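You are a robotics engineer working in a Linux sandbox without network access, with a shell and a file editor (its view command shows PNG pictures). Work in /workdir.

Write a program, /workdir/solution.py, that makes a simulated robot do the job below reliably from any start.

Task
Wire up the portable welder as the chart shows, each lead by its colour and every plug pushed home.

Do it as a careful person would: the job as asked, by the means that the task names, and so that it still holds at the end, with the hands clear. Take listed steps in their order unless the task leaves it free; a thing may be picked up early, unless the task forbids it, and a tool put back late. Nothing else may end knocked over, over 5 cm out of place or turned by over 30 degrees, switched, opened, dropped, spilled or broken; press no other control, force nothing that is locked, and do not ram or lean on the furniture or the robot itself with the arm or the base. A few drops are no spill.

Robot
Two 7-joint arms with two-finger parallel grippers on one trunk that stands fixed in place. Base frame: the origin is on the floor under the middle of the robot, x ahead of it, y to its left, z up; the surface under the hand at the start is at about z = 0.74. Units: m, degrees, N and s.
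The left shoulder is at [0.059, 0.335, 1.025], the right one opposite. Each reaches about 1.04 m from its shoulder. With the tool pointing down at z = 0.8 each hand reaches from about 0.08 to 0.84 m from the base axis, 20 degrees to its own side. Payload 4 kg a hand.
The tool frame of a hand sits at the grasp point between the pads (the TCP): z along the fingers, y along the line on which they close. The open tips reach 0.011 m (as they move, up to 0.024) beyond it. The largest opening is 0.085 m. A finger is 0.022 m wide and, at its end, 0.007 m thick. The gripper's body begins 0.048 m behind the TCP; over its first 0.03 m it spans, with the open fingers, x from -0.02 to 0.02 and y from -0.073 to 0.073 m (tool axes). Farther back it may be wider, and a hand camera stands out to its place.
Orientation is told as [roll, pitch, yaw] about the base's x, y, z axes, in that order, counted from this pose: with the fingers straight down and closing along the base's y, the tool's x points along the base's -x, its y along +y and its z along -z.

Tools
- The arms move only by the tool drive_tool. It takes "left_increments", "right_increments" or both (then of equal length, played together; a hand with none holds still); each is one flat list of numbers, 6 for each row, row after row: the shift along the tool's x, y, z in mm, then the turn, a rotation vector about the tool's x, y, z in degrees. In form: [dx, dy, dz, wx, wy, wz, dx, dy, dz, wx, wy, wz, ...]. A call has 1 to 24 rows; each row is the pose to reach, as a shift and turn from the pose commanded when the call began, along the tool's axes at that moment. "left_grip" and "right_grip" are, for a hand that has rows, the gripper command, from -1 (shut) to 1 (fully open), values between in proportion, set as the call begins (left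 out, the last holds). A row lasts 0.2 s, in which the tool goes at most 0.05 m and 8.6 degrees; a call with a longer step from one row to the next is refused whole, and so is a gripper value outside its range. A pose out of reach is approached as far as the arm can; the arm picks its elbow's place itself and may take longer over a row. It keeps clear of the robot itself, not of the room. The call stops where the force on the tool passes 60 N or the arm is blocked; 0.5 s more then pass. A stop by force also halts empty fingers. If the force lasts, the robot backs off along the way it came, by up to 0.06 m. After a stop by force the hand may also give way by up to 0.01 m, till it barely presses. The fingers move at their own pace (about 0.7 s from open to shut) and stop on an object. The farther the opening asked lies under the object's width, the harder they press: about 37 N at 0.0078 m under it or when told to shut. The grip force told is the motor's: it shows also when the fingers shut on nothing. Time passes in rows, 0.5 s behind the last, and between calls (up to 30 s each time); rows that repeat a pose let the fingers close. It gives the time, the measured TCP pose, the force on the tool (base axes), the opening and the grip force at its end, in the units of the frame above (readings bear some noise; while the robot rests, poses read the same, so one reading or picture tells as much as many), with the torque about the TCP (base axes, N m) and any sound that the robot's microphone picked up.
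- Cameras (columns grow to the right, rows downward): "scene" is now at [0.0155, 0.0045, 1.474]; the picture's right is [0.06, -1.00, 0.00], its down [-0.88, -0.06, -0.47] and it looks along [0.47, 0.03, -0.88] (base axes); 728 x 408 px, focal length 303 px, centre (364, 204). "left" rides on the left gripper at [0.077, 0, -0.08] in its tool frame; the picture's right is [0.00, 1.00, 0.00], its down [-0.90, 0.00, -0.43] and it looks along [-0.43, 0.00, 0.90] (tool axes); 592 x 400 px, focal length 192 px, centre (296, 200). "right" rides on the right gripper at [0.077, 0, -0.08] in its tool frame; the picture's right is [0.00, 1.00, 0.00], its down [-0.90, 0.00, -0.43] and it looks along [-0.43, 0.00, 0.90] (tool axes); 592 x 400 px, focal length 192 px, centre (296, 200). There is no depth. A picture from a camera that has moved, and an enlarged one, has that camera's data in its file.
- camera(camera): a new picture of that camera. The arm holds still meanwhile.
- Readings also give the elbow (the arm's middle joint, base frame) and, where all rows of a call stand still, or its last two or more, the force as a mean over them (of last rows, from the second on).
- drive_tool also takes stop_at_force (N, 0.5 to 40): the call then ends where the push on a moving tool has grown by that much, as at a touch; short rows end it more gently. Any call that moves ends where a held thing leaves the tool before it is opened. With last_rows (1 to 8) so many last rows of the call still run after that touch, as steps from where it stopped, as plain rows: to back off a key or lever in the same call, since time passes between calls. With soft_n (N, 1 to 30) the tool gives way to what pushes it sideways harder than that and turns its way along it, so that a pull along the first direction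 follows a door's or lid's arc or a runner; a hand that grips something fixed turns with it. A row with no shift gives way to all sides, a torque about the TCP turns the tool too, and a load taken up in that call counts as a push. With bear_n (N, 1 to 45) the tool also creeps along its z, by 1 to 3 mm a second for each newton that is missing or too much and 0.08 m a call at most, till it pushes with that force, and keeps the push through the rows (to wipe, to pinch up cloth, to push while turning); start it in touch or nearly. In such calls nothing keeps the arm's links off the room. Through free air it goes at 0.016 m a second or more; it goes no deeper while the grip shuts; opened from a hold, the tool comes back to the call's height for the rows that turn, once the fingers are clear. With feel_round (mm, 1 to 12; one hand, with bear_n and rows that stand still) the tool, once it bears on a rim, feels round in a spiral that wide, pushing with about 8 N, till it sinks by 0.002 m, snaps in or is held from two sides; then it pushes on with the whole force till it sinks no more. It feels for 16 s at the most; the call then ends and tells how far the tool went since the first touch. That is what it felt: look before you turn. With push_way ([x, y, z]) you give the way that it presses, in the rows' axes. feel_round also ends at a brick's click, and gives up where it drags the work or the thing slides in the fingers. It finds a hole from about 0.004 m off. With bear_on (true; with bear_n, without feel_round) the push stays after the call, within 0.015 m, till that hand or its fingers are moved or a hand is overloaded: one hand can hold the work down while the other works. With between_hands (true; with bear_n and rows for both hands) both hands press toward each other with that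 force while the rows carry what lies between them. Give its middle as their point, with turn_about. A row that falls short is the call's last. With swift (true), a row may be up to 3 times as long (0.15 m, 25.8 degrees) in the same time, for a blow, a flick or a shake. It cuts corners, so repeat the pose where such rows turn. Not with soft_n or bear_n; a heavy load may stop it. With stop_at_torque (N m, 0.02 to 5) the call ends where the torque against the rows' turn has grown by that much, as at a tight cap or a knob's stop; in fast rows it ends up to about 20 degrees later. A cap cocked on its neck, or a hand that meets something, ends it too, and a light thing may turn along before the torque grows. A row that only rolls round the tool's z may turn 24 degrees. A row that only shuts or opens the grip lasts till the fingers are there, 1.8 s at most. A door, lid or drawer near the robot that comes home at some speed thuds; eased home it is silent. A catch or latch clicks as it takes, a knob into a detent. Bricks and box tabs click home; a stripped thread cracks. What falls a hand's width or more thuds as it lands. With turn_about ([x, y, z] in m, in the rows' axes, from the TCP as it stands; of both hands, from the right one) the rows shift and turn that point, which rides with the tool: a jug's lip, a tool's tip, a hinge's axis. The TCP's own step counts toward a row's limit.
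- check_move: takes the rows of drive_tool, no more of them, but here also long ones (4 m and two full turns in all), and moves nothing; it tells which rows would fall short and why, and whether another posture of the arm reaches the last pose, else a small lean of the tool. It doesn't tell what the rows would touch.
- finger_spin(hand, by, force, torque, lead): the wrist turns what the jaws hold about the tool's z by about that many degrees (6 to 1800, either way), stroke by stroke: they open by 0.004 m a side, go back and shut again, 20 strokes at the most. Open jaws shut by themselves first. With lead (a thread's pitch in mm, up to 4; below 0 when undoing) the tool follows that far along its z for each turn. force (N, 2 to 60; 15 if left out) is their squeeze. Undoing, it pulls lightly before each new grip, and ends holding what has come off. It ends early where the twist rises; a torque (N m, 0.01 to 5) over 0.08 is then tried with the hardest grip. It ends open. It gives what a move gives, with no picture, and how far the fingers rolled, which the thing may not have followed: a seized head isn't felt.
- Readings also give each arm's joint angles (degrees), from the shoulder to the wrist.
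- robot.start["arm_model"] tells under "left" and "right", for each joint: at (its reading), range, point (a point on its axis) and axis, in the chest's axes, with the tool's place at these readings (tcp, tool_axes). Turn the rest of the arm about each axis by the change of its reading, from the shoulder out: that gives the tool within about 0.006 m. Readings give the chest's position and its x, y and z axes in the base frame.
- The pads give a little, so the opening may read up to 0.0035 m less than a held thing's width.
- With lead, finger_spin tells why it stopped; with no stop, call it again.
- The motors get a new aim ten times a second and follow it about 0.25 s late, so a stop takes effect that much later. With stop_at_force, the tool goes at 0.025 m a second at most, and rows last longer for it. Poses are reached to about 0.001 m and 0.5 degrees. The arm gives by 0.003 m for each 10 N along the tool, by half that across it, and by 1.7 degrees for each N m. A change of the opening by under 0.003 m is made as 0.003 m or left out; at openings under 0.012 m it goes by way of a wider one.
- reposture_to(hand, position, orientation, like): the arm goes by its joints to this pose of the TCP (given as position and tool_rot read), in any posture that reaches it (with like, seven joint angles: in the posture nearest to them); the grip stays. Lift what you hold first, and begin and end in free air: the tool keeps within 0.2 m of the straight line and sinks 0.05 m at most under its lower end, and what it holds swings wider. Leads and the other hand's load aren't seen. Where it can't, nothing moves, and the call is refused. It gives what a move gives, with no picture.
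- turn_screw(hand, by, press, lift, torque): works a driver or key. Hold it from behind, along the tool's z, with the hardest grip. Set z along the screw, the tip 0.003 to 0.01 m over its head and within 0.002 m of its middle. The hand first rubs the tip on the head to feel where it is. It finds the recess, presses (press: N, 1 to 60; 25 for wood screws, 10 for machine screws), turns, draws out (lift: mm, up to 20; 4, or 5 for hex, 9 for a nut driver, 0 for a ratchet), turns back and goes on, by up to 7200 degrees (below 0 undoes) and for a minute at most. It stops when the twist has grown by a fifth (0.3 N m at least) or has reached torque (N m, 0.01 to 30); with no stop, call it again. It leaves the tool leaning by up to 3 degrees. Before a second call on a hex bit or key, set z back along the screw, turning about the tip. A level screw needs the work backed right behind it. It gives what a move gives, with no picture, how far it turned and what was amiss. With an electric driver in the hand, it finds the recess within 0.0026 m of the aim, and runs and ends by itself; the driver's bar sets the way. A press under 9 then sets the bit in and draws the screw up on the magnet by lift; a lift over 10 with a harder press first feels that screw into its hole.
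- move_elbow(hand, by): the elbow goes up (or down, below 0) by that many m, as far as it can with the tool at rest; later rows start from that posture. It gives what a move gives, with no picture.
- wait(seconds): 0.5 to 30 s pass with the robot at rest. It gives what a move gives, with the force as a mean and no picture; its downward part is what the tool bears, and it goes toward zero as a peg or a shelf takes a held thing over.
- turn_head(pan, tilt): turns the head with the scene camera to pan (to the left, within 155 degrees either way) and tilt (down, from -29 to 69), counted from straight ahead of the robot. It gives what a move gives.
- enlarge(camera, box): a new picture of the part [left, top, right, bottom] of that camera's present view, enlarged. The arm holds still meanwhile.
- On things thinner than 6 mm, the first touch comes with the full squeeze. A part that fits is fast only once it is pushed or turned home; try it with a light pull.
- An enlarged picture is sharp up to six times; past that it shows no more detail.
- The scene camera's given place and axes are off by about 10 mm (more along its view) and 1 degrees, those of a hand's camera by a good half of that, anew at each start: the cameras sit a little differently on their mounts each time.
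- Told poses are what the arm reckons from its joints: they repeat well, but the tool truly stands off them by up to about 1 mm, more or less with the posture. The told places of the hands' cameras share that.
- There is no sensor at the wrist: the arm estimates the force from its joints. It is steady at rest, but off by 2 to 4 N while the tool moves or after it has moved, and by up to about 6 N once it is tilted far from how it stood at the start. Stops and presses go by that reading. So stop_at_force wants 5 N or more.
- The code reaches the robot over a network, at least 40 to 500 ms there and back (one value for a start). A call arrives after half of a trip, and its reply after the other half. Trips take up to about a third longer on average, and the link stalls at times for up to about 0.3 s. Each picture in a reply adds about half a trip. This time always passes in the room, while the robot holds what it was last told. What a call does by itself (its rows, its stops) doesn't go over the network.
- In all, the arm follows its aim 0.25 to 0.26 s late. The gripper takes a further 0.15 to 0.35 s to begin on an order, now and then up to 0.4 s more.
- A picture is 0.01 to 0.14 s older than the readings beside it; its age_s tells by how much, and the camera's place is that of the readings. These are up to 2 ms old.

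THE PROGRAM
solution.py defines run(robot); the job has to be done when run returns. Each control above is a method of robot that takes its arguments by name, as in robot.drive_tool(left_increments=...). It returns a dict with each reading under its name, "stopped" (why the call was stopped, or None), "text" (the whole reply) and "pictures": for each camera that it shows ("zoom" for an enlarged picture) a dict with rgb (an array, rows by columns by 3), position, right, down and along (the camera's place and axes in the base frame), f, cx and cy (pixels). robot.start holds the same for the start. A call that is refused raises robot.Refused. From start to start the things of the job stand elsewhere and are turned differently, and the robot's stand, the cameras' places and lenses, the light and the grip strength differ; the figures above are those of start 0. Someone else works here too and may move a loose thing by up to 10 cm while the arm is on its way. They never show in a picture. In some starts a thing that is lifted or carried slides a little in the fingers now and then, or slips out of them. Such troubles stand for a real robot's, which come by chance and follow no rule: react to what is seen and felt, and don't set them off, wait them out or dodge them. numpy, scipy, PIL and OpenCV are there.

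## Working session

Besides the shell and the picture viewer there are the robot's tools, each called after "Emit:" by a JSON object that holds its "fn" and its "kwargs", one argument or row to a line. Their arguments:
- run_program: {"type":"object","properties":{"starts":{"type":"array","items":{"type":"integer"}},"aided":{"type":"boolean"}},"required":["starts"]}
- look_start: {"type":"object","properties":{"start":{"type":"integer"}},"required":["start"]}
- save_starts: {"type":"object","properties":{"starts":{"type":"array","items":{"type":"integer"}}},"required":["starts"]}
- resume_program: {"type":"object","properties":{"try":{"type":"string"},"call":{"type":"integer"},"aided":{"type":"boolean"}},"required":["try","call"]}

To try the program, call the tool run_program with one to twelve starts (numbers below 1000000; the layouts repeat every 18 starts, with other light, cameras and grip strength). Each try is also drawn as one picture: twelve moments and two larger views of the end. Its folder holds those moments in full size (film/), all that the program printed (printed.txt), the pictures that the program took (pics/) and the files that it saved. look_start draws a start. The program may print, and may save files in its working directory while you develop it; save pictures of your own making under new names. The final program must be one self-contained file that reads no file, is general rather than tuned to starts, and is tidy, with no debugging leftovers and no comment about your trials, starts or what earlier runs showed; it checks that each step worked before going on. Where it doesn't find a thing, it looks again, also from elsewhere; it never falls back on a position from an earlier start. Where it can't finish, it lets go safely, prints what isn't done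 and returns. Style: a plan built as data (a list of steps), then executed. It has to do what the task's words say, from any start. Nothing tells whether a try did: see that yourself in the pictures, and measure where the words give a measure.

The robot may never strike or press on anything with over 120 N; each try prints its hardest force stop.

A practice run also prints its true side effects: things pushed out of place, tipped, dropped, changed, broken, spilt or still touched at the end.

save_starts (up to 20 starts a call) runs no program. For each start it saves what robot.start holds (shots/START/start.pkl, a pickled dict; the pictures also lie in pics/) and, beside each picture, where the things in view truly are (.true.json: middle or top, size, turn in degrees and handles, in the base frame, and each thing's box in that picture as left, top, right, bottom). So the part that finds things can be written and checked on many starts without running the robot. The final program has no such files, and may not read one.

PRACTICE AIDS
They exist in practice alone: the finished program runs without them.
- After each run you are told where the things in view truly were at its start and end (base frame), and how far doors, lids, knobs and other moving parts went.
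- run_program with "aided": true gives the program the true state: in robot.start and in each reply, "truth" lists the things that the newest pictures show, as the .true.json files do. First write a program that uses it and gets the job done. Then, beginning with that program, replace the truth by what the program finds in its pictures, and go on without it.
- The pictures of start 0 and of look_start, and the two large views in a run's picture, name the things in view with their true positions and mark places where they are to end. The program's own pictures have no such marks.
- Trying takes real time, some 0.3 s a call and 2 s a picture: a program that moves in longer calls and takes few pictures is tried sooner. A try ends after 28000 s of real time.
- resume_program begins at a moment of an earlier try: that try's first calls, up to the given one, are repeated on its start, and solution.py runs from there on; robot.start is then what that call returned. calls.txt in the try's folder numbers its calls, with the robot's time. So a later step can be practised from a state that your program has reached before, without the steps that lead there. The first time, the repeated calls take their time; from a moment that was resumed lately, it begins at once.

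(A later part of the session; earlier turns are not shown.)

```bash
cd /workdir/dev; cat p3.py p4.py
```

```text
# ---------------------------------------------------------------- the robot

class Arm:
    """One arm's readings and moves. A pose is a pair: the TCP's position and the tool's axes."""

    def __init__(self, rig, name):
        self.rig, self.name, self.side = rig, name, SIDE[name]
        start = rig.robot.start
        self.chain = Chain(start["arm_model"][name], np.array(start["chest position"]))
        self.shoulder = self.chain.points[1]
        (place, camera_axes), (position, axes) = View(start["pictures"][name], name, rig.mounts).told, self.pose
        self.seat = axes.T @ (place - position), axes.T @ camera_axes

    def reading(self, name):
        return np.array(self.rig.state[f"{self.name}_{name}"])

    @property
    def pose(self):
        axes = Rot.from_euler("xyz", self.reading("tool_rot"), degrees=True).as_matrix() @ TOOL_DOWN
        return set_right((self.reading("position"), axes), self.hinges, self.rig.mounts[self.name][6:])

    @property
    def hinges(self):
        return np.array(self.chain.forward(self.joints[None])[2:])[:, 0]

    @property
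    def joints(self):
        return rad(self.reading("joint angles"))

    @property
    def holds_plug(self):
        return 0.0105 < self.reading("gripper_width") < 0.016

    def pose_in(self, view):
        """The tool's pose at the moment of a picture of its own camera."""
        place, axes = set_right(view.told, view.hinges, self.rig.mounts[self.name][6:])
        return place - axes @ self.seat[1].T @ self.seat[0], axes @ self.seat[1].T

    def rows(self, base, poses):
        rows = [np.r_[1000 * base[1].T @ (p - base[0]), Rot.from_matrix(base[1].T @ axes).as_rotvec(degrees=True)]
                for p, axes in poses]
        return {f"{self.name}_increments": np.ravel(rows).tolist()}

    def move(self, *waypoints, opening=None, step=0.04, swing=8.0, rest=2, **options):
        """Go through the waypoints in straight lines. Gives why the robot stopped, or None."""
        poses = [self.pose]
        for waypoint in waypoints:
            poses += between(poses[-1], waypoint, step, swing)
        poses += poses[-1:] * rest
        if opening is not None:
            options[f"{self.name}_grip"] = float(np.clip(2 * opening / 0.085 - 1, -1, 1))
        for first in range(1, len(poses), 24):
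            stopped = self.rig.call("drive_tool", **self.rows(poses[first - 1], poses[first:first + 24]), **options)
            if stopped:
                return stopped
        return None

    def shift(self, by, **options):
        position, axes = self.pose
        return self.move((position + by, axes), **options)

    def go(self, *waypoints, **options):
        """A move through free air, which has to arrive."""
        stopped = self.move(*waypoints, **options)
        if stopped or not self.is_at(waypoints[-1]):
            raise Trouble(f"the {self.name} hand did not get where it was sent: {stopped or 'it fell short'}")

    def is_at(self, pose, within=0.006):
        position, axes = self.pose
        return np.linalg.norm(position - pose[0]) < within and Rot.from_matrix(axes.T @ pose[1]).magnitude() < rad(3)

    def can_go(self, *waypoints):
        poses = [self.pose]
        for waypoint in waypoints:
            poses += between(poses[-1], waypoint, 1.0, 60.0)
        try:
            return "fall short" not in self.rig.robot.check_move(**self.rows(poses[0], poses[1:]))["text"]
        except self.rig.robot.Refused:
            return False

    def reposture(self, pose, like):
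        """Go to the pose by the joints, in the posture nearest to like. Tells whether it got there."""
        orientation = Rot.from_matrix(pose[1] @ TOOL_DOWN).as_euler("xyz", degrees=True)
        try:
            self.rig.call("reposture_to", hand=self.name, position=pose[0].tolist(), orientation=orientation.tolist(),
                          like=np.degrees(like).tolist())
        except self.rig.robot.Refused:
            return False
        return self.is_at(pose)


class Rig:
    """The robot as a whole: its newest readings, its arms and its cameras."""

    def __init__(self, robot):
        self.robot, self.state, self.heard = robot, robot.start, ""
        self.mounts = {camera: 0 * MOUNT_SPREAD for camera in ("scene",) + HANDS}
        self.scene = robot.start["pictures"]["scene"]
        self.arms = {name: Arm(self, name) for name in HANDS}

    def call(self, tool, **arguments):
        self.state = getattr(self.robot, tool)(**arguments)
        self.heard += " " + str(self.state.get("heard", ""))
        return self.state["stopped"]

    @property
    def snapped(self):
        return "snap" in self.heard

    def turn_head(self, pan, tilt):
        self.call("turn_head", pan=pan, tilt=tilt)
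        self.scene = self.robot.camera(camera="scene")["pictures"]["scene"]

    def look(self, camera, point, focal):
        """A new picture round the point, enlarged to about that focal length in pixels."""
        whole = View(self.scene if camera == "scene" else self.robot.start["pictures"][camera], camera, self.mounts)
        hinges = whole.hinges
        if camera != "scene":
            arm = self.arms[camera]
            (position, axes), hinges = arm.pose, arm.hinges
            whole.told = position + axes @ arm.seat[0], axes @ arm.seat[1]
        size = np.array(whole.rgb.shape[1::-1], float)
        half = size / 2 / np.clip(focal / whole.f, 1.05, 6.0)
        middle = np.clip(whole.project(np.asarray(point)), half, size - half)
        box = np.round(np.r_[middle - half, middle + half]).astype(int).tolist()
        return View(self.robot.enlarge(camera=camera, box=box)["pictures"]["zoom"], camera, self.mounts, hinges)


# ---------------------------------------------------------------- planning

def hand_balls(opening):
    """Balls that cover the hand in its tool frame: their middles and radii. The first 12 are the fingers."""
    w = opening / 2
    fours = [(0.007, w + 0.0035, 0.020, 0.004), (0.005, w + 0.0065, 0.009, 0.007), (0.005, w + 0.008, -0.004, 0.008),
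             (0.008, w + 0.018, -0.022, 0.012), (0.005, w + 0.028, -0.043, 0.015), (0.004, 0.048, -0.066, 0.016)]
    balls = [(a * x, b * y, z, r) for x, y, z, r in fours for a in (-1, 1) for b in (-1, 1)]
    balls += [(x, b * y, z, r) for b in (-1, 1)
              for x, y, z, r in ((-0.04, 0.012, -0.102, 0.016), (-0.04, 0.012, -0.125, 0.016), (0.055, 0.025, -0.16, 0.025))]
    balls += [(0.075, 0, -0.095, 0.024), (0, 0, -0.09, 0.04)] + [(0, 0, z, 0.047) for z in (-0.13, -0.18, -0.23, -0.28)]
    return np.array(balls)[:, :3], np.array(balls)[:, 3]


def hand_room(bench, poses, opening, but=None):
    """The least gap, over the poses, between the hand and the things on the bench."""
    middles, radii = hand_balls(opening)
    points = np.array([position + middles @ axes.T for position, axes in poses])
    return min((bench.room(points, but) - radii).min(), (points[:, 12:, 2] - radii[12:]).min() - bench.table)


def backed_off(pose, by):
    return pose[0] - by * pose[1][:, 2], pose[1]


def raised(pose, by):
    return pose[0] + by * UP, pose[1]


@dataclass
class Grasp:
    """How the open hand stands round a piece of a lead before it shuts.

    The piece is the plug or its cord, a length away from it, as it will lie between the shut pads.
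    With a sense of -1 the piece's way points back along the lead.
    """
    plug: Plug
    piece: Plug
    style: tuple
    pose: tuple
    opening: float
    to_table: bool
    cost: float
    length: float = 0.0
    sense: int = 1


def grip_axes(way, slant, roll):
    """The tool's axes with the fingers at that angle to way, rolled round it from above; and the side they come to."""
    first, second = across(way)
    inward, slant = np.cos(rad(roll)) * second + np.sin(rad(roll)) * first, rad(slant)
    x, z = np.cos(slant) * inward - np.sin(slant) * way, np.sin(slant) * inward + np.cos(slant) * way
    return np.stack([x, np.cross(z, x), z], 1), inward


def make_grasp(bench, plug, style, piece=None, length=0.0, sense=1):
    """The grasp of that style on the plug or, just to pull it elsewhere, on a piece of the lead; None if it has no room.

    A style is the angle from the fingers to the piece's way, the roll round that way, the opening and the skew.
    """
    slant, roll, opening, skew = style
    (piece, ahead), radius = (piece, 0.013) if piece else (plug, 0.007), CORD_R if length else BODY_R
    turned = Plug(plug.colour, piece.centre, turn(UP * rad(skew)) @ piece.way * sense)
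    axes, inward = grip_axes(turned.way, slant, roll)
    tips = np.array([(a * PAD_HALF, b * (opening / 2 + 0.007), PAD_END) for a in (-1, 1) for b in (-1, 1)]) @ axes.T
    position = turned.at(ahead - tips[0] @ turned.way) + inward * (0.010 - tips[2] @ inward)
    sunk = bench.table + 0.0008 - (position + tips)[:, 2].min()
    lift = max(sunk, 0) / max(-inward[2], 0.05)
    if axes[2, 2] > -0.25 or abs(axes[2, 1]) > 0.8 or lift > 0.010 - 0.44 * radius:
        return None
    pose = (position - inward * lift, axes)
    room = hand_room(bench, [backed_off(pose, by) for by in (0, 0.015, 0.03, 0.06)], opening, None if length else plug)
    if room < 0.002:
        return None
    own = finely(bench.cords.get(plug.colour, []))
    cords = np.r_[bench.other_cords(plug.colour), own[np.linalg.norm(np.cross(own - piece.centre, piece.way), axis=1) > 0.008]]
    cords = np.abs((cords - pose[0]) @ axes - [0, 0, PAD_END - 0.02])
    caught = np.clip((np.array([PAD_HALF + 0.004, opening / 2 + 0.010, 0.024]) - cords).min(1) / 0.004, 0, 1)
    cost = (abs(slant - 78) / 25 + np.degrees(abs(np.arcsin(axes[2, 1]))) / 30 + abs(0.03 - opening) * 60 + abs(skew) / 80
            + min(max(lift - 0.004, 0) * 500, 1.5) + max(0.01 - room, 0) * 150 + 3 * caught.max(initial=0)
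            + 2 * sum(np.linalg.norm(piece.centre - place) < 0.008 for place in bench.failures))
    return Grasp(plug, turned, style, pose, opening, sunk > 0, cost, length, sense)


def best_grasps(grasps):
    return sorted((grasp for grasp in grasps if grasp), key=lambda grasp: grasp.cost)


def grasps_for(bench, plug):
    """The grasps in which the plug can be seen well and pushed home."""
    return best_grasps(make_grasp(bench, plug, style) for style in product((78, 70), ROLLS, (0.03, 0.022), (0,)))


def pinches_for(bench, plug, cord):
    """The grasps, on the plug or on its cord, that will do to pull it elsewhere.

    A hand that comes in low and askew needs less room beside a device; its pads then turn the piece to them.
    """
    pieces = [(0.0, plug)] + [(k * CORD_STEP, Plug(plug.colour, cord[k], unit(cord[k - 1] - cord[k + 1])))
                              for k in range(5, min(len(cord) - 1, 36), 2)]
    (middle, yaw), grasps = bench.row(), []
    for (length, piece), sense in product(pieces, (1, -1)):
        styles = list(product((90, 70, 50), ROLLS, (0.03,) if length else (0.03, 0.022), (0,)))
        styles += [(slant, 0, (0.018 if length else 0.028) + 0.012 * abs(np.tan(rad(skew))), skew)
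                   for skew in (25, -25, 40, -40, 52, -52) for slant in (60, 45)]
        for grasp in best_grasps(make_grasp(bench, plug, style, piece, length, sense) for style in styles)[:1 if length else 3]:
            grasp.cost += 0.5 * bool(length) + 30 * length + 40 * max((piece.centre - middle) @ level(yaw), 0)
            grasps.append(grasp)
    return best_grasps(grasps)


def upright(way):
    """The least turn that points way straight down."""
    return unit(np.cross(way, -UP)) * np.arccos(np.clip(-way[2], -1, 1))


def holding(held, centre, axes):
    """The tool's pose with these axes that has the held plug's middle at centre."""
    return centre - axes @ held.centre, axes


def closing_poses(held, start, end):
    """From the lookout to a pose over the socket: the plug comes in from the front and rights itself on the way."""
    axes = start[1] @ turn(Rot.from_matrix(start[1].T @ end[1]).as_rotvec() / 2)
    centre = held.carried_to(end).centre - 0.03 * unit(end[1][:, 2] * [1, 1, 0])
    centre[2] = (centre[2] + held.carried_to(start).centre[2]) / 2
    return [holding(held, centre, axes), end]


def carry_poses(bench, start, held, socket, pin, style):
    """The way from start to a lookout before the socket, and three more poses from there until the plug is home.

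    A style is the azimuth in which the fingers point at the end, the whole turns added, how late the hand
    pitches and the extra height. At the lookout the hand is still tipped down, which keeps the wrist off the trunk.
    """
    heading, turns, late, extra = style
    place, stood = bench.sockets[socket], turn(upright(start[1] @ held.way)) @ start[1]
    yaw = (heading - np.arctan2(stood[1, 2], stood[0, 2]) + np.pi) % (2 * np.pi) - np.pi
    yaw -= turns * 2 * np.pi * np.sign(yaw)
    pitch = Rot.from_matrix(turn(rad(30) * level(heading - yaw + np.pi / 2)) @ stood @ start[1].T).as_rotvec()
    begin, over = held.carried_to(start).centre, place + UP * (BODY_L / 2 + pin + 0.025)
    lookout = over - 0.06 * level(heading) + 0.05 * np.sign(begin[1] - place[1]) * level(heading + np.pi / 2)
    lookout[2] = max(lookout[2], bench.table + 0.10) + extra / 2
    poses = [holding(held, begin + t * (lookout - begin) + UP * extra * np.sin(np.pi * t),
                     turn(UP * yaw * t) @ turn(pitch * t ** late) @ start[1]) for t in np.linspace(0, 1, 15)[1:]]
    over, home = (holding(held, centre, turn(UP * yaw) @ stood) for centre in (over, place + UP * BODY_L / 2))
    return poses + closing_poses(held, poses[-1], over) + [home]


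def carry_options(bench, start, held, socket, pin):
    """The ways to the socket on which the hand and the plug meet nothing: a list of (cost, poses)."""
    options = []
    for offset, whole, late in product((0, 12, -12, 24, -24, 38, -38, 55, -55, 70, -70), (0, 1), (1, 4)):
        for extra in (0.0, 0.04, 0.09):
            poses = carry_poses(bench, start, held, socket, pin, (bench.yaws[socket[0]] + rad(offset), whole, late, extra))
            room = hand_room(bench, [backed_off(poses[-1], by) for by in (0, 0.02, 0.05)], 0.024)
            if room < 0.001:
                break
            tips = np.array([held.carried_to(pose).at(BODY_L / 2 + pin) for pose in poses[:-1]])
            if min(hand_room(bench, poses[2:-1], 0.014), bench.room(tips).min()) > 0.012:
                options.append((abs(offset) / 60 + 1.5 * whole + 8 * extra + max(0.004 - room, 0) * 200, [start] + poses))
                break
    return options


def laying_points(centres, ways, length):
    """Where a cord is held, that far from a plug: with the plug hanging over its place, and with it laid there."""
    return (centres - ways * min(length, 0.03) + UP * (0.035 + 0.85 * length),
            centres - ways * min(length, 0.03 + 0.3 * length) + UP * 0.7 * max(length - 0.06, 0))


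def laying_poses(bench, grasp, centre, way):
    """Lift what is gripped till the plug hangs over its new place, and lay that down."""
    held = grasp.piece.seen_from(grasp.pose)
    slope = rad(np.clip(600 * (grasp.length - 0.04), 0, 50))
    axes, _ = grip_axes((np.cos(slope) * way - np.sin(slope) * UP) * grasp.sense, grasp.style[0], 0)
    over, end = laying_points(centre, way, grasp.length)
    drawn = grasp.piece.centre - 0.025 * grasp.pose[1][:, 2]
    lifted = drawn + 0.2 * (over - drawn)
    lifted[2] = max(drawn[2], over[2])
    spin = Rot.from_matrix(axes @ grasp.pose[1].T).as_rotvec()
    poses = [holding(held, drawn, grasp.pose[1])]
    poses += [holding(held, lifted + t * (over - lifted), turn(spin * t) @ grasp.pose[1]) for t in np.linspace(0, 1, 6)]
    last = holding(held, end, axes)
    last = raised(last, max(bench.table + 0.003 - PAD_END * axes[2, 2] + PAD_HALF * abs(axes[2, 0]) - last[0][2], 0))
    return poses + [raised(last, 0.01), last]


def laying_options(bench, grasp):
    """The ways to bring the plug, by that grasp, to a free place before the devices: a list of (cost, poses)."""
    plug, length, (middle, yaw) = grasp.plug, grasp.length, bench.row()
    out, aside, azimuth = np.array(list(product(np.arange(0.10, 0.181, 0.016), np.arange(-0.24, 0.25, 0.02), rad(np.arange(0, 360, 30))))).T
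    centres = middle + UP * BODY_R - np.outer(out, level(yaw)) + np.outer(aside, level(yaw + np.pi / 2))
    ways = np.array([level(yaw + angle) for angle in azimuth])
    spots = centres[:, None] + np.array([-0.02, 0, 0.02])[:, None] * ways[:, None]
    others = [other.at(np.arange(-0.06, 0.045, 0.01)) for other in bench.loose if other is not plug]
    gap = cdist(spots.reshape(-1, 3), np.concatenate([bench.other_cords(plug.colour)] + others)).min(1, initial=1).reshape(-1, 3).min(1)
    cramped = np.maximum(0.08 + 0.15 * length - bench.device_room(spots).min(1), 0)
    swing = np.arccos(np.clip(ways @ grasp.piece.way * grasp.sense, -1, 1))
    travel = np.linalg.norm(centres - plug.centre, axis=1)
    idle = (travel < 0.025) & (ways @ plug.way > 0.8)
    costs = (25 * np.maximum(0.045 - gap, 0) + 150 * np.maximum(0.03 - gap, 0) + 70 * cramped
             + 1.5 * np.maximum(np.cos(azimuth), 0) + 10 * travel + 0.6 * swing + 3 * idle)
    holds = np.array(laying_points(centres, ways, length))
    costs[(middle - holds[1]) @ level(yaw) > 0.19] = np.inf
    for socket in (socket for socket, colour in bench.filled.items() if colour == plug.colour):
        spans = holds - bench.sockets[socket] - UP * (BODY_L + BOOT_L)
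        taut = np.linalg.norm(spans, axis=-1).max(0) > 0.8 * (CORD_L - length) - 0.02
        costs += np.where(taut, np.inf, (1 - (unit(spans[1] * [1, 1, 0]) * ways).sum(1)) * min(0.3 + 7 * length, 1))
    options = []
    for k in np.argsort(costs)[:60]:
        if np.isfinite(costs[k]) and len(options) < 8:
            poses = laying_poses(bench, grasp, centres[k], ways[k])
            if min(hand_room(bench, poses, 0.014, plug), hand_room(bench, poses[-1:], 0.03, plug)) > 0.002:
                options.append((costs[k], poses))
    return options


def strain(arm, bench, postures, routes):
    """Follow routes of equal length, each from its own posture. Gives a cost for each, infinite where one fails."""
    positions, axes = (np.array([[pose[k] for pose in route] for route in routes]) for k in (0, 1))
    q, cost, other = postures, np.zeros(len(routes)), arm.shoulder[:2] * [1, -1]
    for step in range(positions.shape[1]):
        last, (q, miss, joints) = q, arm.chain.solve(q, positions[:, step], axes[:, step], rounds=4)
        limbs = np.concatenate([np.linspace(joints[:, a], joints[:, b], 4, axis=1) for a, b in ((2, 3), (3, 5), (5, 6))], 1)
        gaps = [np.linalg.norm(limbs[..., :2], axis=-1) - 0.08, bench.room(limbs) - 0.06, limbs[..., 2] - bench.table - 0.06,
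                np.linalg.norm(limbs[..., :2] - other, axis=-1) - 0.12]
        gap, margin = np.min(gaps, axis=(0, 2)), arm.chain.margin(q)
        here = (np.maximum(18 - margin, 0) / 8 + np.maximum(0.05 - gap, 0) * 30
                + np.maximum(np.degrees(np.abs(q - last)).max(1) - 45, 0) / 20 + np.maximum(1.15 - joints[:, 3, 2], 0) * 5)
        cost = np.maximum(cost, np.where((miss > 0.003) | (margin < 3) | (gap < 0), np.inf, here))
    return cost


def entry_pose(arm, bench, grasp):
    """High over the plug, or as near to that as the arm easily reaches: there it may change its posture."""
    position, axes = backed_off(grasp.pose, 0.06)
    position = np.array([min(position[0], bench.middle("welder")[0] - 0.05), position[1], bench.table + 0.32])
    away = (position - arm.shoulder) * [1, 1, 0]
    position -= unit(away) * max(np.linalg.norm(away) - 0.56, 0)
    return position, turn(upright(axes[:, 2])) @ axes


def postures_at(arm, pose):
    """A few elbow-up postures in which the arm reaches the pose."""
    bearing = arm.side * np.degrees(np.arctan2(*(pose[0] - arm.shoulder)[1::-1]))
    seeds = rad([[-bearing - swivel / 2, 25, swivel, 90, 0, 70, roll]
                 for swivel in (-110, -75, -40, 0, 40, 75, 110) for roll in (-120, 0, 120)])
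    q, miss, _ = arm.chain.solve(seeds, *pose)
    kept = []
    for posture in q[(miss < 0.001) & (arm.chain.margin(q) > 5)]:
        if all(np.abs(posture - other).max() > rad(15) for other in kept):
            kept.append(posture)
    return kept


@dataclass
class Route:
    """One arm's whole way with one plug, from the entry pose on: to a socket or, with none, to a better place."""
    cost: float
    arm: object
    posture: np.ndarray
    entry: tuple
    grasp: Grasp
    socket: tuple
    picking: list
    carrying: list


def routes_for(arms, bench, grasp, socket, options, cost=0.0):
    routes = []
    for arm in arms:
        entry = entry_pose(arm, bench, grasp)
        picking = between(entry, backed_off(grasp.pose, 0.06), 0.15, 90) + [grasp.pose]
        tried = [Route(cost + grasp.cost + more, arm, posture, entry, grasp, socket, picking, poses)
                 for posture in postures_at(arm, entry) for more, poses in options]
        if tried:
            strains = strain(arm, bench, np.array([r.posture for r in tried]), [picking + r.carrying for r in tried])
            for route, more in zip(tried, strains):
                route.cost += more
            routes += [route for route in tried if np.isfinite(route.cost)]
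    return routes


def plugging_routes(arms, bench, plugs, sockets, pin):
    """The routes that take one of the plugs to one of the sockets. A plug close to a device had better go first."""
    routes = []
    for plug in plugs:
        cramped = sum(max(0.08 - bench.device_room(other.centre), 0) for other in plugs if other is not plug)
        for grasp, socket in product(grasps_for(bench, plug)[:2], sockets):
            options = carry_options(bench, raised(grasp.pose, LIFT), plug.seen_from(grasp.pose), socket, pin)
            distance = np.linalg.norm(bench.sockets[socket] - plug.centre)
            routes += routes_for(arms, bench, grasp, socket, options, 8 * distance + 120 * cramped)
    return routes


def fetching_routes(arms, bench, plugs):
    routes = []
    for plug in plugs:
        cord = min(bench.cords[plug.colour], key=lambda points: np.linalg.norm(points[0] - plug.centre))
        choices = (routes_for(arms, bench, grasp, None, laying_options(bench, grasp)) for grasp in pinches_for(bench, plug, cord)[:16])
        routes += sum(islice(filter(None, choices), 5), [])
    return routes
```

```bash
cd /workdir/dev; cat p1.py
```

```text
"""Wire up the portable welder: both plugs of each lead go into the sockets that the chart gives for its colour.

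A plug is taken from above, across its body, and turned pin down so that the hand's camera looks
over it at the socket. The cameras are first calibrated on the sockets themselves.
"""
from contextlib import suppress
from dataclasses import dataclass
from itertools import combinations, islice, permutations, product

import cv2
import numpy as np
from scipy.ndimage import gaussian_filter
from scipy.optimize import least_squares, linear_sum_assignment
from scipy.spatial.distance import cdist
from scipy.spatial.transform import Rotation as Rot

UP = np.array([0.0, 0.0, 1.0])
TOOL_DOWN = np.diag([-1.0, 1.0, -1.0])
HANDS = ("left", "right")
SIDE = {"left": 1.0, "right": -1.0}
ROUGH_TABLE = 0.74
rad = np.radians

# Plugs: a cylindrical body with a tapered boot behind it and a pin in front.
BODY_R, BODY_L, ROUNDING, PIN_R = 0.00685, 0.028, 0.001, 0.0029
BOOT_L, BOOT_R = 0.010, (0.004, 0.0027)
CORD_L, CORD_R, CORD_STEP = 0.42, 0.002, 0.006
PIN_L = {"battery": 0.0095, "lens": 0.0095, "stylus": 0.0297, "earth": 0.0297}
HUE = {"red": 0.0, "yellow": 45.0, "green": 127.0, "blue": 220.0}

# Devices: the sockets' height, and blocks (front, back, right, left, height) about the sockets' middle.
# The welder's further blocks are its knob and the chart that stands behind it.
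SOCKET_HEIGHT = {"welder": 0.0728, "battery": 0.0497, "lens": 0.0288, "stylus": 0.0408, "earth": 0.0408}
SOCKET_PITCH = 0.042
HOLE, WASHER = (0.0015, 0.0058), (0.008, 0.012)
CHART_DEVICES = ("battery", "lens", "stylus", "earth")
BLOCKS = {
    "welder": [(-0.028, 0.083, -0.092, 0.092, 0.072), (-0.042, 0.0, -0.066, -0.034, 0.048), (0.135, 0.30, -0.22, 0.22, 0.27)],
    "battery": [(-0.025, 0.086, -0.036, 0.036, 0.050)],
    "lens": [(-0.025, 0.086, -0.036, 0.036, 0.028), (0.045, 0.090, -0.038, 0.038, 0.110)],
    "stylus": [(-0.025, 0.086, -0.036, 0.036, 0.040), (0.035, 0.088, -0.038, 0.038, 0.115)],
    "earth": [(-0.026, 0.085, -0.036, 0.036, 0.014), (-0.020, 0.020, -0.020, 0.020, 0.040)],
}

# The hand, in its tool frame: how far the pads reach and half their width; the arm's resting posture.
PAD_END, PAD_HALF = 0.024, 0.011
LIFT, PUSH, ATTEMPTS = 0.09, 26, 8
ROLLS = (0, 8, -8, 16, -16, 30, -30, 50, -50, 75, -75, 105, -105, 140, -140, 180)
TRUNK_GAP = 0.12
PARKED = rad([-36, 10, 0, 90, -8, 85, -52])

# How far a camera's place and turn, and the readings of the joints that carry it, may be off.
MOUNT_SPREAD = np.repeat([0.010, 0.015, 0.002], [3, 3, 7])
# From where each hand looks at the welder to calibrate its camera: offset, camera azimuth and tilt.
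CALIBRATION_POSES = [((-0.03, 0, 0.17), 90, 0), ((-0.09, 0, 0.16), 0, 0), ((-0.03, 0, 0.16), -80, 0), ((-0.13, 0, 0.11), -20, 45)]


class Trouble(Exception):
    """A step could not be done this time."""


# ---------------------------------------------------------------- geometry

def unit(v):
    return v / np.maximum(np.linalg.norm(v, axis=-1, keepdims=True), 1e-12)


def level(azimuth):
    return np.array([np.cos(azimuth), np.sin(azimuth), 0.0])


def turn(rotvec):
    return Rot.from_rotvec(rotvec).as_matrix()


def tool_axes(camera_azimuth, tilt=0.0):
    """The fingers point down, tilted toward the side on which the camera rides (degrees)."""
    way, tilt = level(rad(camera_azimuth)), rad(tilt)
    x, z = np.cos(tilt) * way + np.sin(tilt) * UP, np.sin(tilt) * way - np.cos(tilt) * UP
    return np.stack([x, np.cross(z, x), z], 1)


def between(a, b, step, swing):
    """Poses from a (left out) to b, at most step metres and swing degrees apart."""
    spin = Rot.from_matrix(a[1].T @ b[1]).as_rotvec()
    count = int(np.ceil(max(np.linalg.norm(b[0] - a[0]) / step, np.linalg.norm(spin) / rad(swing), 1e-6)))
    return [(a[0] + (b[0] - a[0]) * t, a[1] @ turn(spin * t)) for t in np.arange(1, count + 1) / count]


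def plane_grid(centre, half_x, half_y, step):
    x, y = (np.arange(-round(h / step), round(h / step) + 1) * step for h in (half_x, half_y))
    x, y = np.meshgrid(x, y, indexing="ij")
    return np.stack([x, y, 0 * x], -1) + centre


def set_right(pose, hinges, offsets):
    """A told pose, corrected for small offsets in the readings of the joints whose points and axes are hinges."""
    points, axes = hinges
    return pose[0] + offsets @ np.cross(axes, pose[0] - points), turn(offsets @ axes) @ pose[1]


class Chain:
    """Forward and inverse kinematics of one arm, for many postures at once."""

    def __init__(self, model, chest):
        self.at = rad(model["at"])
        self.low, self.high = rad(model["range"]).T
        self.points, self.axes = np.array(model["point"]) + chest, unit(np.array(model["axis"], float))
        self.tcp = np.array(model["tcp"]) + chest
        self.tool = Rot.from_matrix(np.array(model["tool_axes"]).T).as_matrix()

    def forward(self, q):
        rot, shift, points, axes = np.tile(np.eye(3), (len(q), 1, 1)), np.zeros((len(q), 3)), [], []
        for i, (point, axis) in enumerate(zip(self.points, self.axes)):
            points.append(rot @ point + shift)
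            axes.append(rot @ axis)
            rot = rot @ turn((q[:, i] - self.at[i])[:, None] * axis)
            shift = points[-1] - rot @ point
        return rot @ self.tcp + shift, rot @ self.tool, np.stack(points, 1), np.stack(axes, 1)

    def solve(self, q, position, axes, rounds=30):
        """Postures near q that reach the pose, how far each misses it, and the places of their joints.

        Like the robot, it takes the shortest way and swings the elbow only to keep it off the trunk.
        """
        for _ in range(rounds + 1):
            tcp, rot, points, ways = self.forward(q)
            miss = np.concatenate([position - tcp, 0.3 * Rot.from_matrix(axes @ rot.transpose(0, 2, 1)).as_rotvec()], 1)
            jac = np.concatenate([np.cross(ways, tcp[:, None] - points), 0.3 * ways], 2)
            inverse = jac @ np.linalg.inv(jac.transpose(0, 2, 1) @ jac + 1e-4 * np.eye(6))
            step, elbow = (inverse @ miss[..., None])[..., 0], points[:, 3] * [1, 1, 0]
            outward = (np.cross(ways, points[:, 3:4] - points) @ unit(elbow)[..., None])[..., 0] * (np.arange(7) < 3)
            swing = outward - (inverse @ (jac.transpose(0, 2, 1) @ outward[..., None]))[..., 0]
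            lack = np.maximum(TRUNK_GAP - np.linalg.norm(elbow, axis=1) - (outward * step).sum(1), 0)
            step += swing * (lack / ((swing * outward).sum(1) + 1e-3))[:, None]
            q = np.clip(q + step * np.minimum(1, 0.4 / (np.abs(step).max(1, keepdims=True) + 1e-9)), self.low, self.high)
        return q, np.linalg.norm(miss, axis=1), points

    def margin(self, q):
        return np.degrees(np.minimum(q - self.low, self.high - q).min(-1))


# ---------------------------------------------------------------- pictures

class View:
    """One picture. Its camera's pose is the told one, corrected by that camera's entry in mounts.

    A mount is the camera's shift and turn in its own axes, and the offsets of the joints that carry it.
    """

    def __init__(self, picture, camera, mounts, hinges=np.zeros((2, 7, 3))):
        self.rgb, self.camera, self.mounts, self.hinges = picture["rgb"], camera, mounts, hinges
        self.f, self.centre = picture["f"], np.array([picture["cx"], picture["cy"]]) - 0.5
        axes = np.stack([picture[k] for k in ("right", "down", "along")], 1)
        self.told = np.array(picture["position"]), Rot.from_matrix(axes).as_matrix()
        self.maps, self.last = {}, (None, None)

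    def pose(self, mount=None):
        mount = self.mounts[self.camera] if mount is None else mount
        if mount is not self.last[0]:
            place, axes = set_right(self.told, self.hinges, mount[6:])
            self.last = mount, (place + axes @ mount[:3], axes @ turn(mount[3:6]))
        return self.last[1]

    def project(self, points, mount=None):
        place, axes = self.pose(mount)
        local = (points - place) @ axes
        return self.centre + self.f * local[..., :2] / np.maximum(local[..., 2:], 1e-3)

    def ray(self, pixels):
        place, axes = self.pose()
        flat = (np.asarray(pixels, float) - self.centre) / self.f
        return place, unit(np.concatenate([flat, np.ones_like(flat[..., :1])], -1) @ axes.T)

    def at_height(self, pixels, z):
        place, way = self.ray(pixels)
        return place + way * (z - place[2]) / np.minimum(way[..., 2:], -1e-3)

    def pixel_size(self, point):
        place, axes = self.pose()
        return max((point - place) @ axes[:, 2], 1e-3) / self.f

    def inside(self, pixels):
        return np.all((pixels >= 0) & (pixels <= np.array(self.rgb.shape[1::-1]) - 1), -1)

    def read(self, pixels, image=None):
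        image = self.rgb.astype(np.float32) if image is None else image
        flat = np.clip(pixels, -1, 2000).astype(np.float32).reshape(-1, pixels.shape[-2], 2)
        values = cv2.remap(image, flat, None, cv2.INTER_LINEAR, borderMode=cv2.BORDER_REPLICATE)
        return values.reshape(pixels.shape[:-1] + image.shape[2:])

    def likeness(self, colour):
        """For each pixel, from 0 to 1, how much it looks like that lead's plastic."""
        if colour not in self.maps:
            smooth = cv2.GaussianBlur(self.rgb.astype(np.float32), (0, 0), 0.7)
            hue, saturation, value = cv2.split(cv2.cvtColor(smooth, cv2.COLOR_RGB2HSV))
            off = np.abs((hue - HUE[colour] + 180) % 360 - 180) / (24.0 if colour in ("green", "blue") else 12.0)
            self.maps[colour] = (np.clip(2.0 - 1.5 * off, 0, 1) * np.clip((saturation - 0.33) / 0.14, 0, 1)
                                 * np.clip((saturation * value - 10) / 10, 0, 1))
        return self.maps[colour]

    def strands(self, colour):
        """For each pixel, from 0 to 1, how much of a thin cord of that colour lies over its background."""
        if ("strands", colour) not in self.maps:
            pure = unit(cv2.cvtColor(np.float32([[[HUE[colour], 0.8, 1]]]), cv2.COLOR_HSV2RGB))
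            ground = unit(cv2.medianBlur(self.rgb, 21) + np.float32(20))
            seen = unit(cv2.GaussianBlur(self.rgb + np.float32(20), (0, 0), 0.9))
            seen, pure = (part - ground * (part * ground).sum(-1, keepdims=True) for part in (seen, pure))
            share = (seen * pure).sum(-1) / ((pure * pure).sum(-1) + 0.01)
            tint = np.clip(((unit(seen) * unit(pure)).sum(-1) - 0.75) / 0.15, 0, 1)
            self.maps["strands", colour] = (np.tanh(4 * np.maximum(share - 0.03, 0)) * tint).astype(np.float32)
        return self.maps["strands", colour]

    def edges(self, blur):
        """The picture's edges, each as a vector at twice its normal's angle: thinned and then spread, or with no blur as they are."""
        if blur not in self.maps:
            gy, gx = np.gradient(cv2.GaussianBlur(np.log(self.rgb.astype(np.float32) + 50), (0, 0), 1.2), axis=(0, 1))
            double = ((gx + 1j * gy) ** 2).sum(-1)
            size, angle = np.sqrt(np.abs(double)).astype(np.float32), np.angle(double) / 2
            pixels, normals = np.dstack(np.indices(size.shape)[::-1]), np.dstack([np.cos(angle), np.sin(angle)])
            ahead, behind = self.read(pixels + normals, size), self.read(pixels - normals, size)
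            if blur:
                strength = 2.5 * blur * (size >= np.maximum(ahead, behind)) * np.clip((size - 0.008) / 0.035, 0, 1)
            else:
                strength = size / (0.02 + cv2.dilate(size, np.ones((5, 5))))
            field = strength[..., None] * np.dstack([np.cos(2 * angle), np.sin(2 * angle)])
            self.maps[blur] = gaussian_filter(field, (blur, blur, 0)).astype(np.float32)
        return self.maps[blur]

    def sample(self, image, points):
        """An image's values where the points in space are seen; zero outside the picture."""
        pixels = np.rint(self.project(points)).astype(int)
        inside = self.inside(pixels)
        pixels[~inside] = 0
        return image[pixels[..., 1], pixels[..., 0]] * inside

    def coloured(self, points, colour):
        return self.sample(self.likeness(colour), points)

    def blobs(self, colour):
        """The pixels in the middle of patches of that colour, and the patches' half widths."""
        mask = cv2.morphologyEx((self.likeness(colour) > 0.5).astype(np.uint8), cv2.MORPH_CLOSE, np.ones((3, 3)))
        width = cv2.GaussianBlur(cv2.distanceTransform(mask, cv2.DIST_L2, 5), (0, 0), 1.2)
        rows, columns = np.nonzero((width == cv2.dilate(width, np.ones((9, 9)))) & (width > 1.5))
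        order = np.argsort(-width[rows, columns])
        return np.stack([columns, rows], 1)[order].astype(float), width[rows, columns][order]


# ---------------------------------------------------------------- sockets

def ring_peaks(view, centre, half_x, half_y, count):
    """The likeliest places, on the level plane through centre, of a washer with a hole in its middle."""
    step = 0.0007
    grid = plane_grid(centre, half_x + 0.014, half_y + 0.014, step)
    pixels = view.project(grid)
    image = cv2.GaussianBlur(np.log(view.read(pixels) + 25), (0, 0), 1.0)
    gx, gy = np.gradient(image, axis=(0, 1))
    parts = [(gx * gx - gy * gy).sum(-1), (2 * gx * gy).sum(-1), (gx * gx + gy * gy).sum(-1)]
    parts = [p / np.sqrt(parts[2] + 1e-4) for p in parts]
    x, y = np.mgrid[-18:19, -18:19] * step
    radius, angle = np.hypot(x, y), 2 * np.arctan2(y, x)
    score = 0
    for low, high in ((0.002, 0.0055), (0.0085, 0.0118)):
        band = (radius > low) & (radius < high)
        cos, sin, total = (cv2.filter2D(p, -1, (band * k / band.sum()).astype(np.float32))
                           for p, k in zip(parts, (np.cos(angle), np.sin(angle), 1.0)))
        score = score + (cos + sin) / (total + 0.015)
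    score = score * cv2.erode(view.inside(pixels).astype(np.uint8), np.ones((31, 31)), borderValue=0)
    rows, columns = np.nonzero((score == cv2.dilate(score, np.ones((21, 21)))) & (score > 0.45))
    return [grid[rows[i], columns[i]] for i in np.argsort(-score[rows, columns])[:count]]


def ring_centre(view, guess, bands=(HOLE, WASHER)):
    """The exact middle of a socket near guess, or None where the pattern in these bands is not concentric."""
    centre = np.array(guess, float)
    for sharpness in (1, 3, 5, 7):
        grid = plane_grid(centre, 0.0135, 0.0135, 0.00025)
        image = cv2.GaussianBlur(np.log(view.read(view.project(grid)) + 25), (0, 0), 1.0)
        gx, gy = np.gradient(image, axis=(0, 1))
        dx, dy = (grid - centre)[..., 0], (grid - centre)[..., 1]
        radius = np.hypot(dx, dy) + 1e-9
        radial, energy = (gx * dx[..., None] + gy * dy[..., None]) / radius[..., None], gx * gx + gy * gy + 1e-12
        weight = ((radius > bands[0][0]) & (radius < bands[-1][1]))[..., None] * (radial ** 2 / energy) ** sharpness
        xx, xy, yy = (weight * gy * gy).sum(-1), -(weight * gx * gy).sum(-1), (weight * gx * gx).sum(-1)
        normal = np.array([[xx.sum(), xy.sum()], [xy.sum(), yy.sum()]]) + 1e-12 * np.eye(2)
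        centre[:2] += np.linalg.solve(normal, [(xx * dx + xy * dy).sum(), (xy * dx + yy * dy).sum()])
    bins = (radius / 0.0004).astype(int)
    sizes = np.maximum(np.bincount(bins.ravel()), 1)
    profile = np.stack([np.bincount(bins.ravel(), radial[..., k].ravel()) / sizes for k in range(3)], -1)
    rings = [(radius > inner) & (radius < outer) for inner, outer in bands]
    shares = [(profile[bins[ring]] ** 2).sum() / energy[ring].sum() for ring in rings]
    return centre if min(shares) > 0.2 and np.mean(shares) > 0.43 else None


def find_sockets(view, centre, half_x, half_y, count=14):
    found = (ring_centre(view, guess) for guess in ring_peaks(view, centre, half_x, half_y, count))
    return [place for place in found if place is not None]


def socket_row(places):
    """Four of the places that stand in a line at the welder's pitch, from left to right, or None."""
    for first in places:
        for last in places:
            if first[1] > last[1] and abs(np.linalg.norm(last - first) / (3 * SOCKET_PITCH) - 1) < 0.12:
                wanted = np.linspace(first, last, 4)
                row = np.array([min(places, key=lambda p: np.linalg.norm(p - w)) for w in wanted])
                if np.abs(row - wanted).max() < 0.003:
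                    return row
    return None


def adjust(mounts, points, sightings):
    """Fit the cameras' mounts (in place) and the points to sightings (view, point's index, pixel).

    Gives the points and by how much each sighting misses, in metres.
    """
    cameras = list(mounts)
    groups = {}
    for number, (view, _, _) in enumerate(sightings):
        groups.setdefault(view, []).append(number)
    index, pixels = np.array([s[1] for s in sightings]), np.array([s[2] for s in sightings])
    sizes = np.array([view.pixel_size(points[i]) for view, i, _ in sightings])[:, None]

    def split(x):
        return x[:-points.size].reshape(len(cameras), -1), x[-points.size:].reshape(-1, 3)

    def residuals(x):
        (trial, places), seen = split(x), np.zeros_like(pixels)
        for view, numbers in groups.items():
            seen[numbers] = view.project(places[index[numbers]], trial[cameras.index(view.camera)])
        return np.concatenate([((seen - pixels) * sizes).ravel() / 0.0003, (trial / MOUNT_SPREAD).ravel(),
                               (places - points).ravel() / 0.03])

    start = np.concatenate([np.ravel([mounts[c] for c in cameras]), points.ravel()])
    fit = least_squares(residuals, start, loss="soft_l1", x_scale=0.001)
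    fitted, places = split(fit.x)
    mounts.update(zip(cameras, fitted))
    return places, np.linalg.norm(fit.fun[:pixels.size].reshape(-1, 2), axis=1) * 0.0003
```

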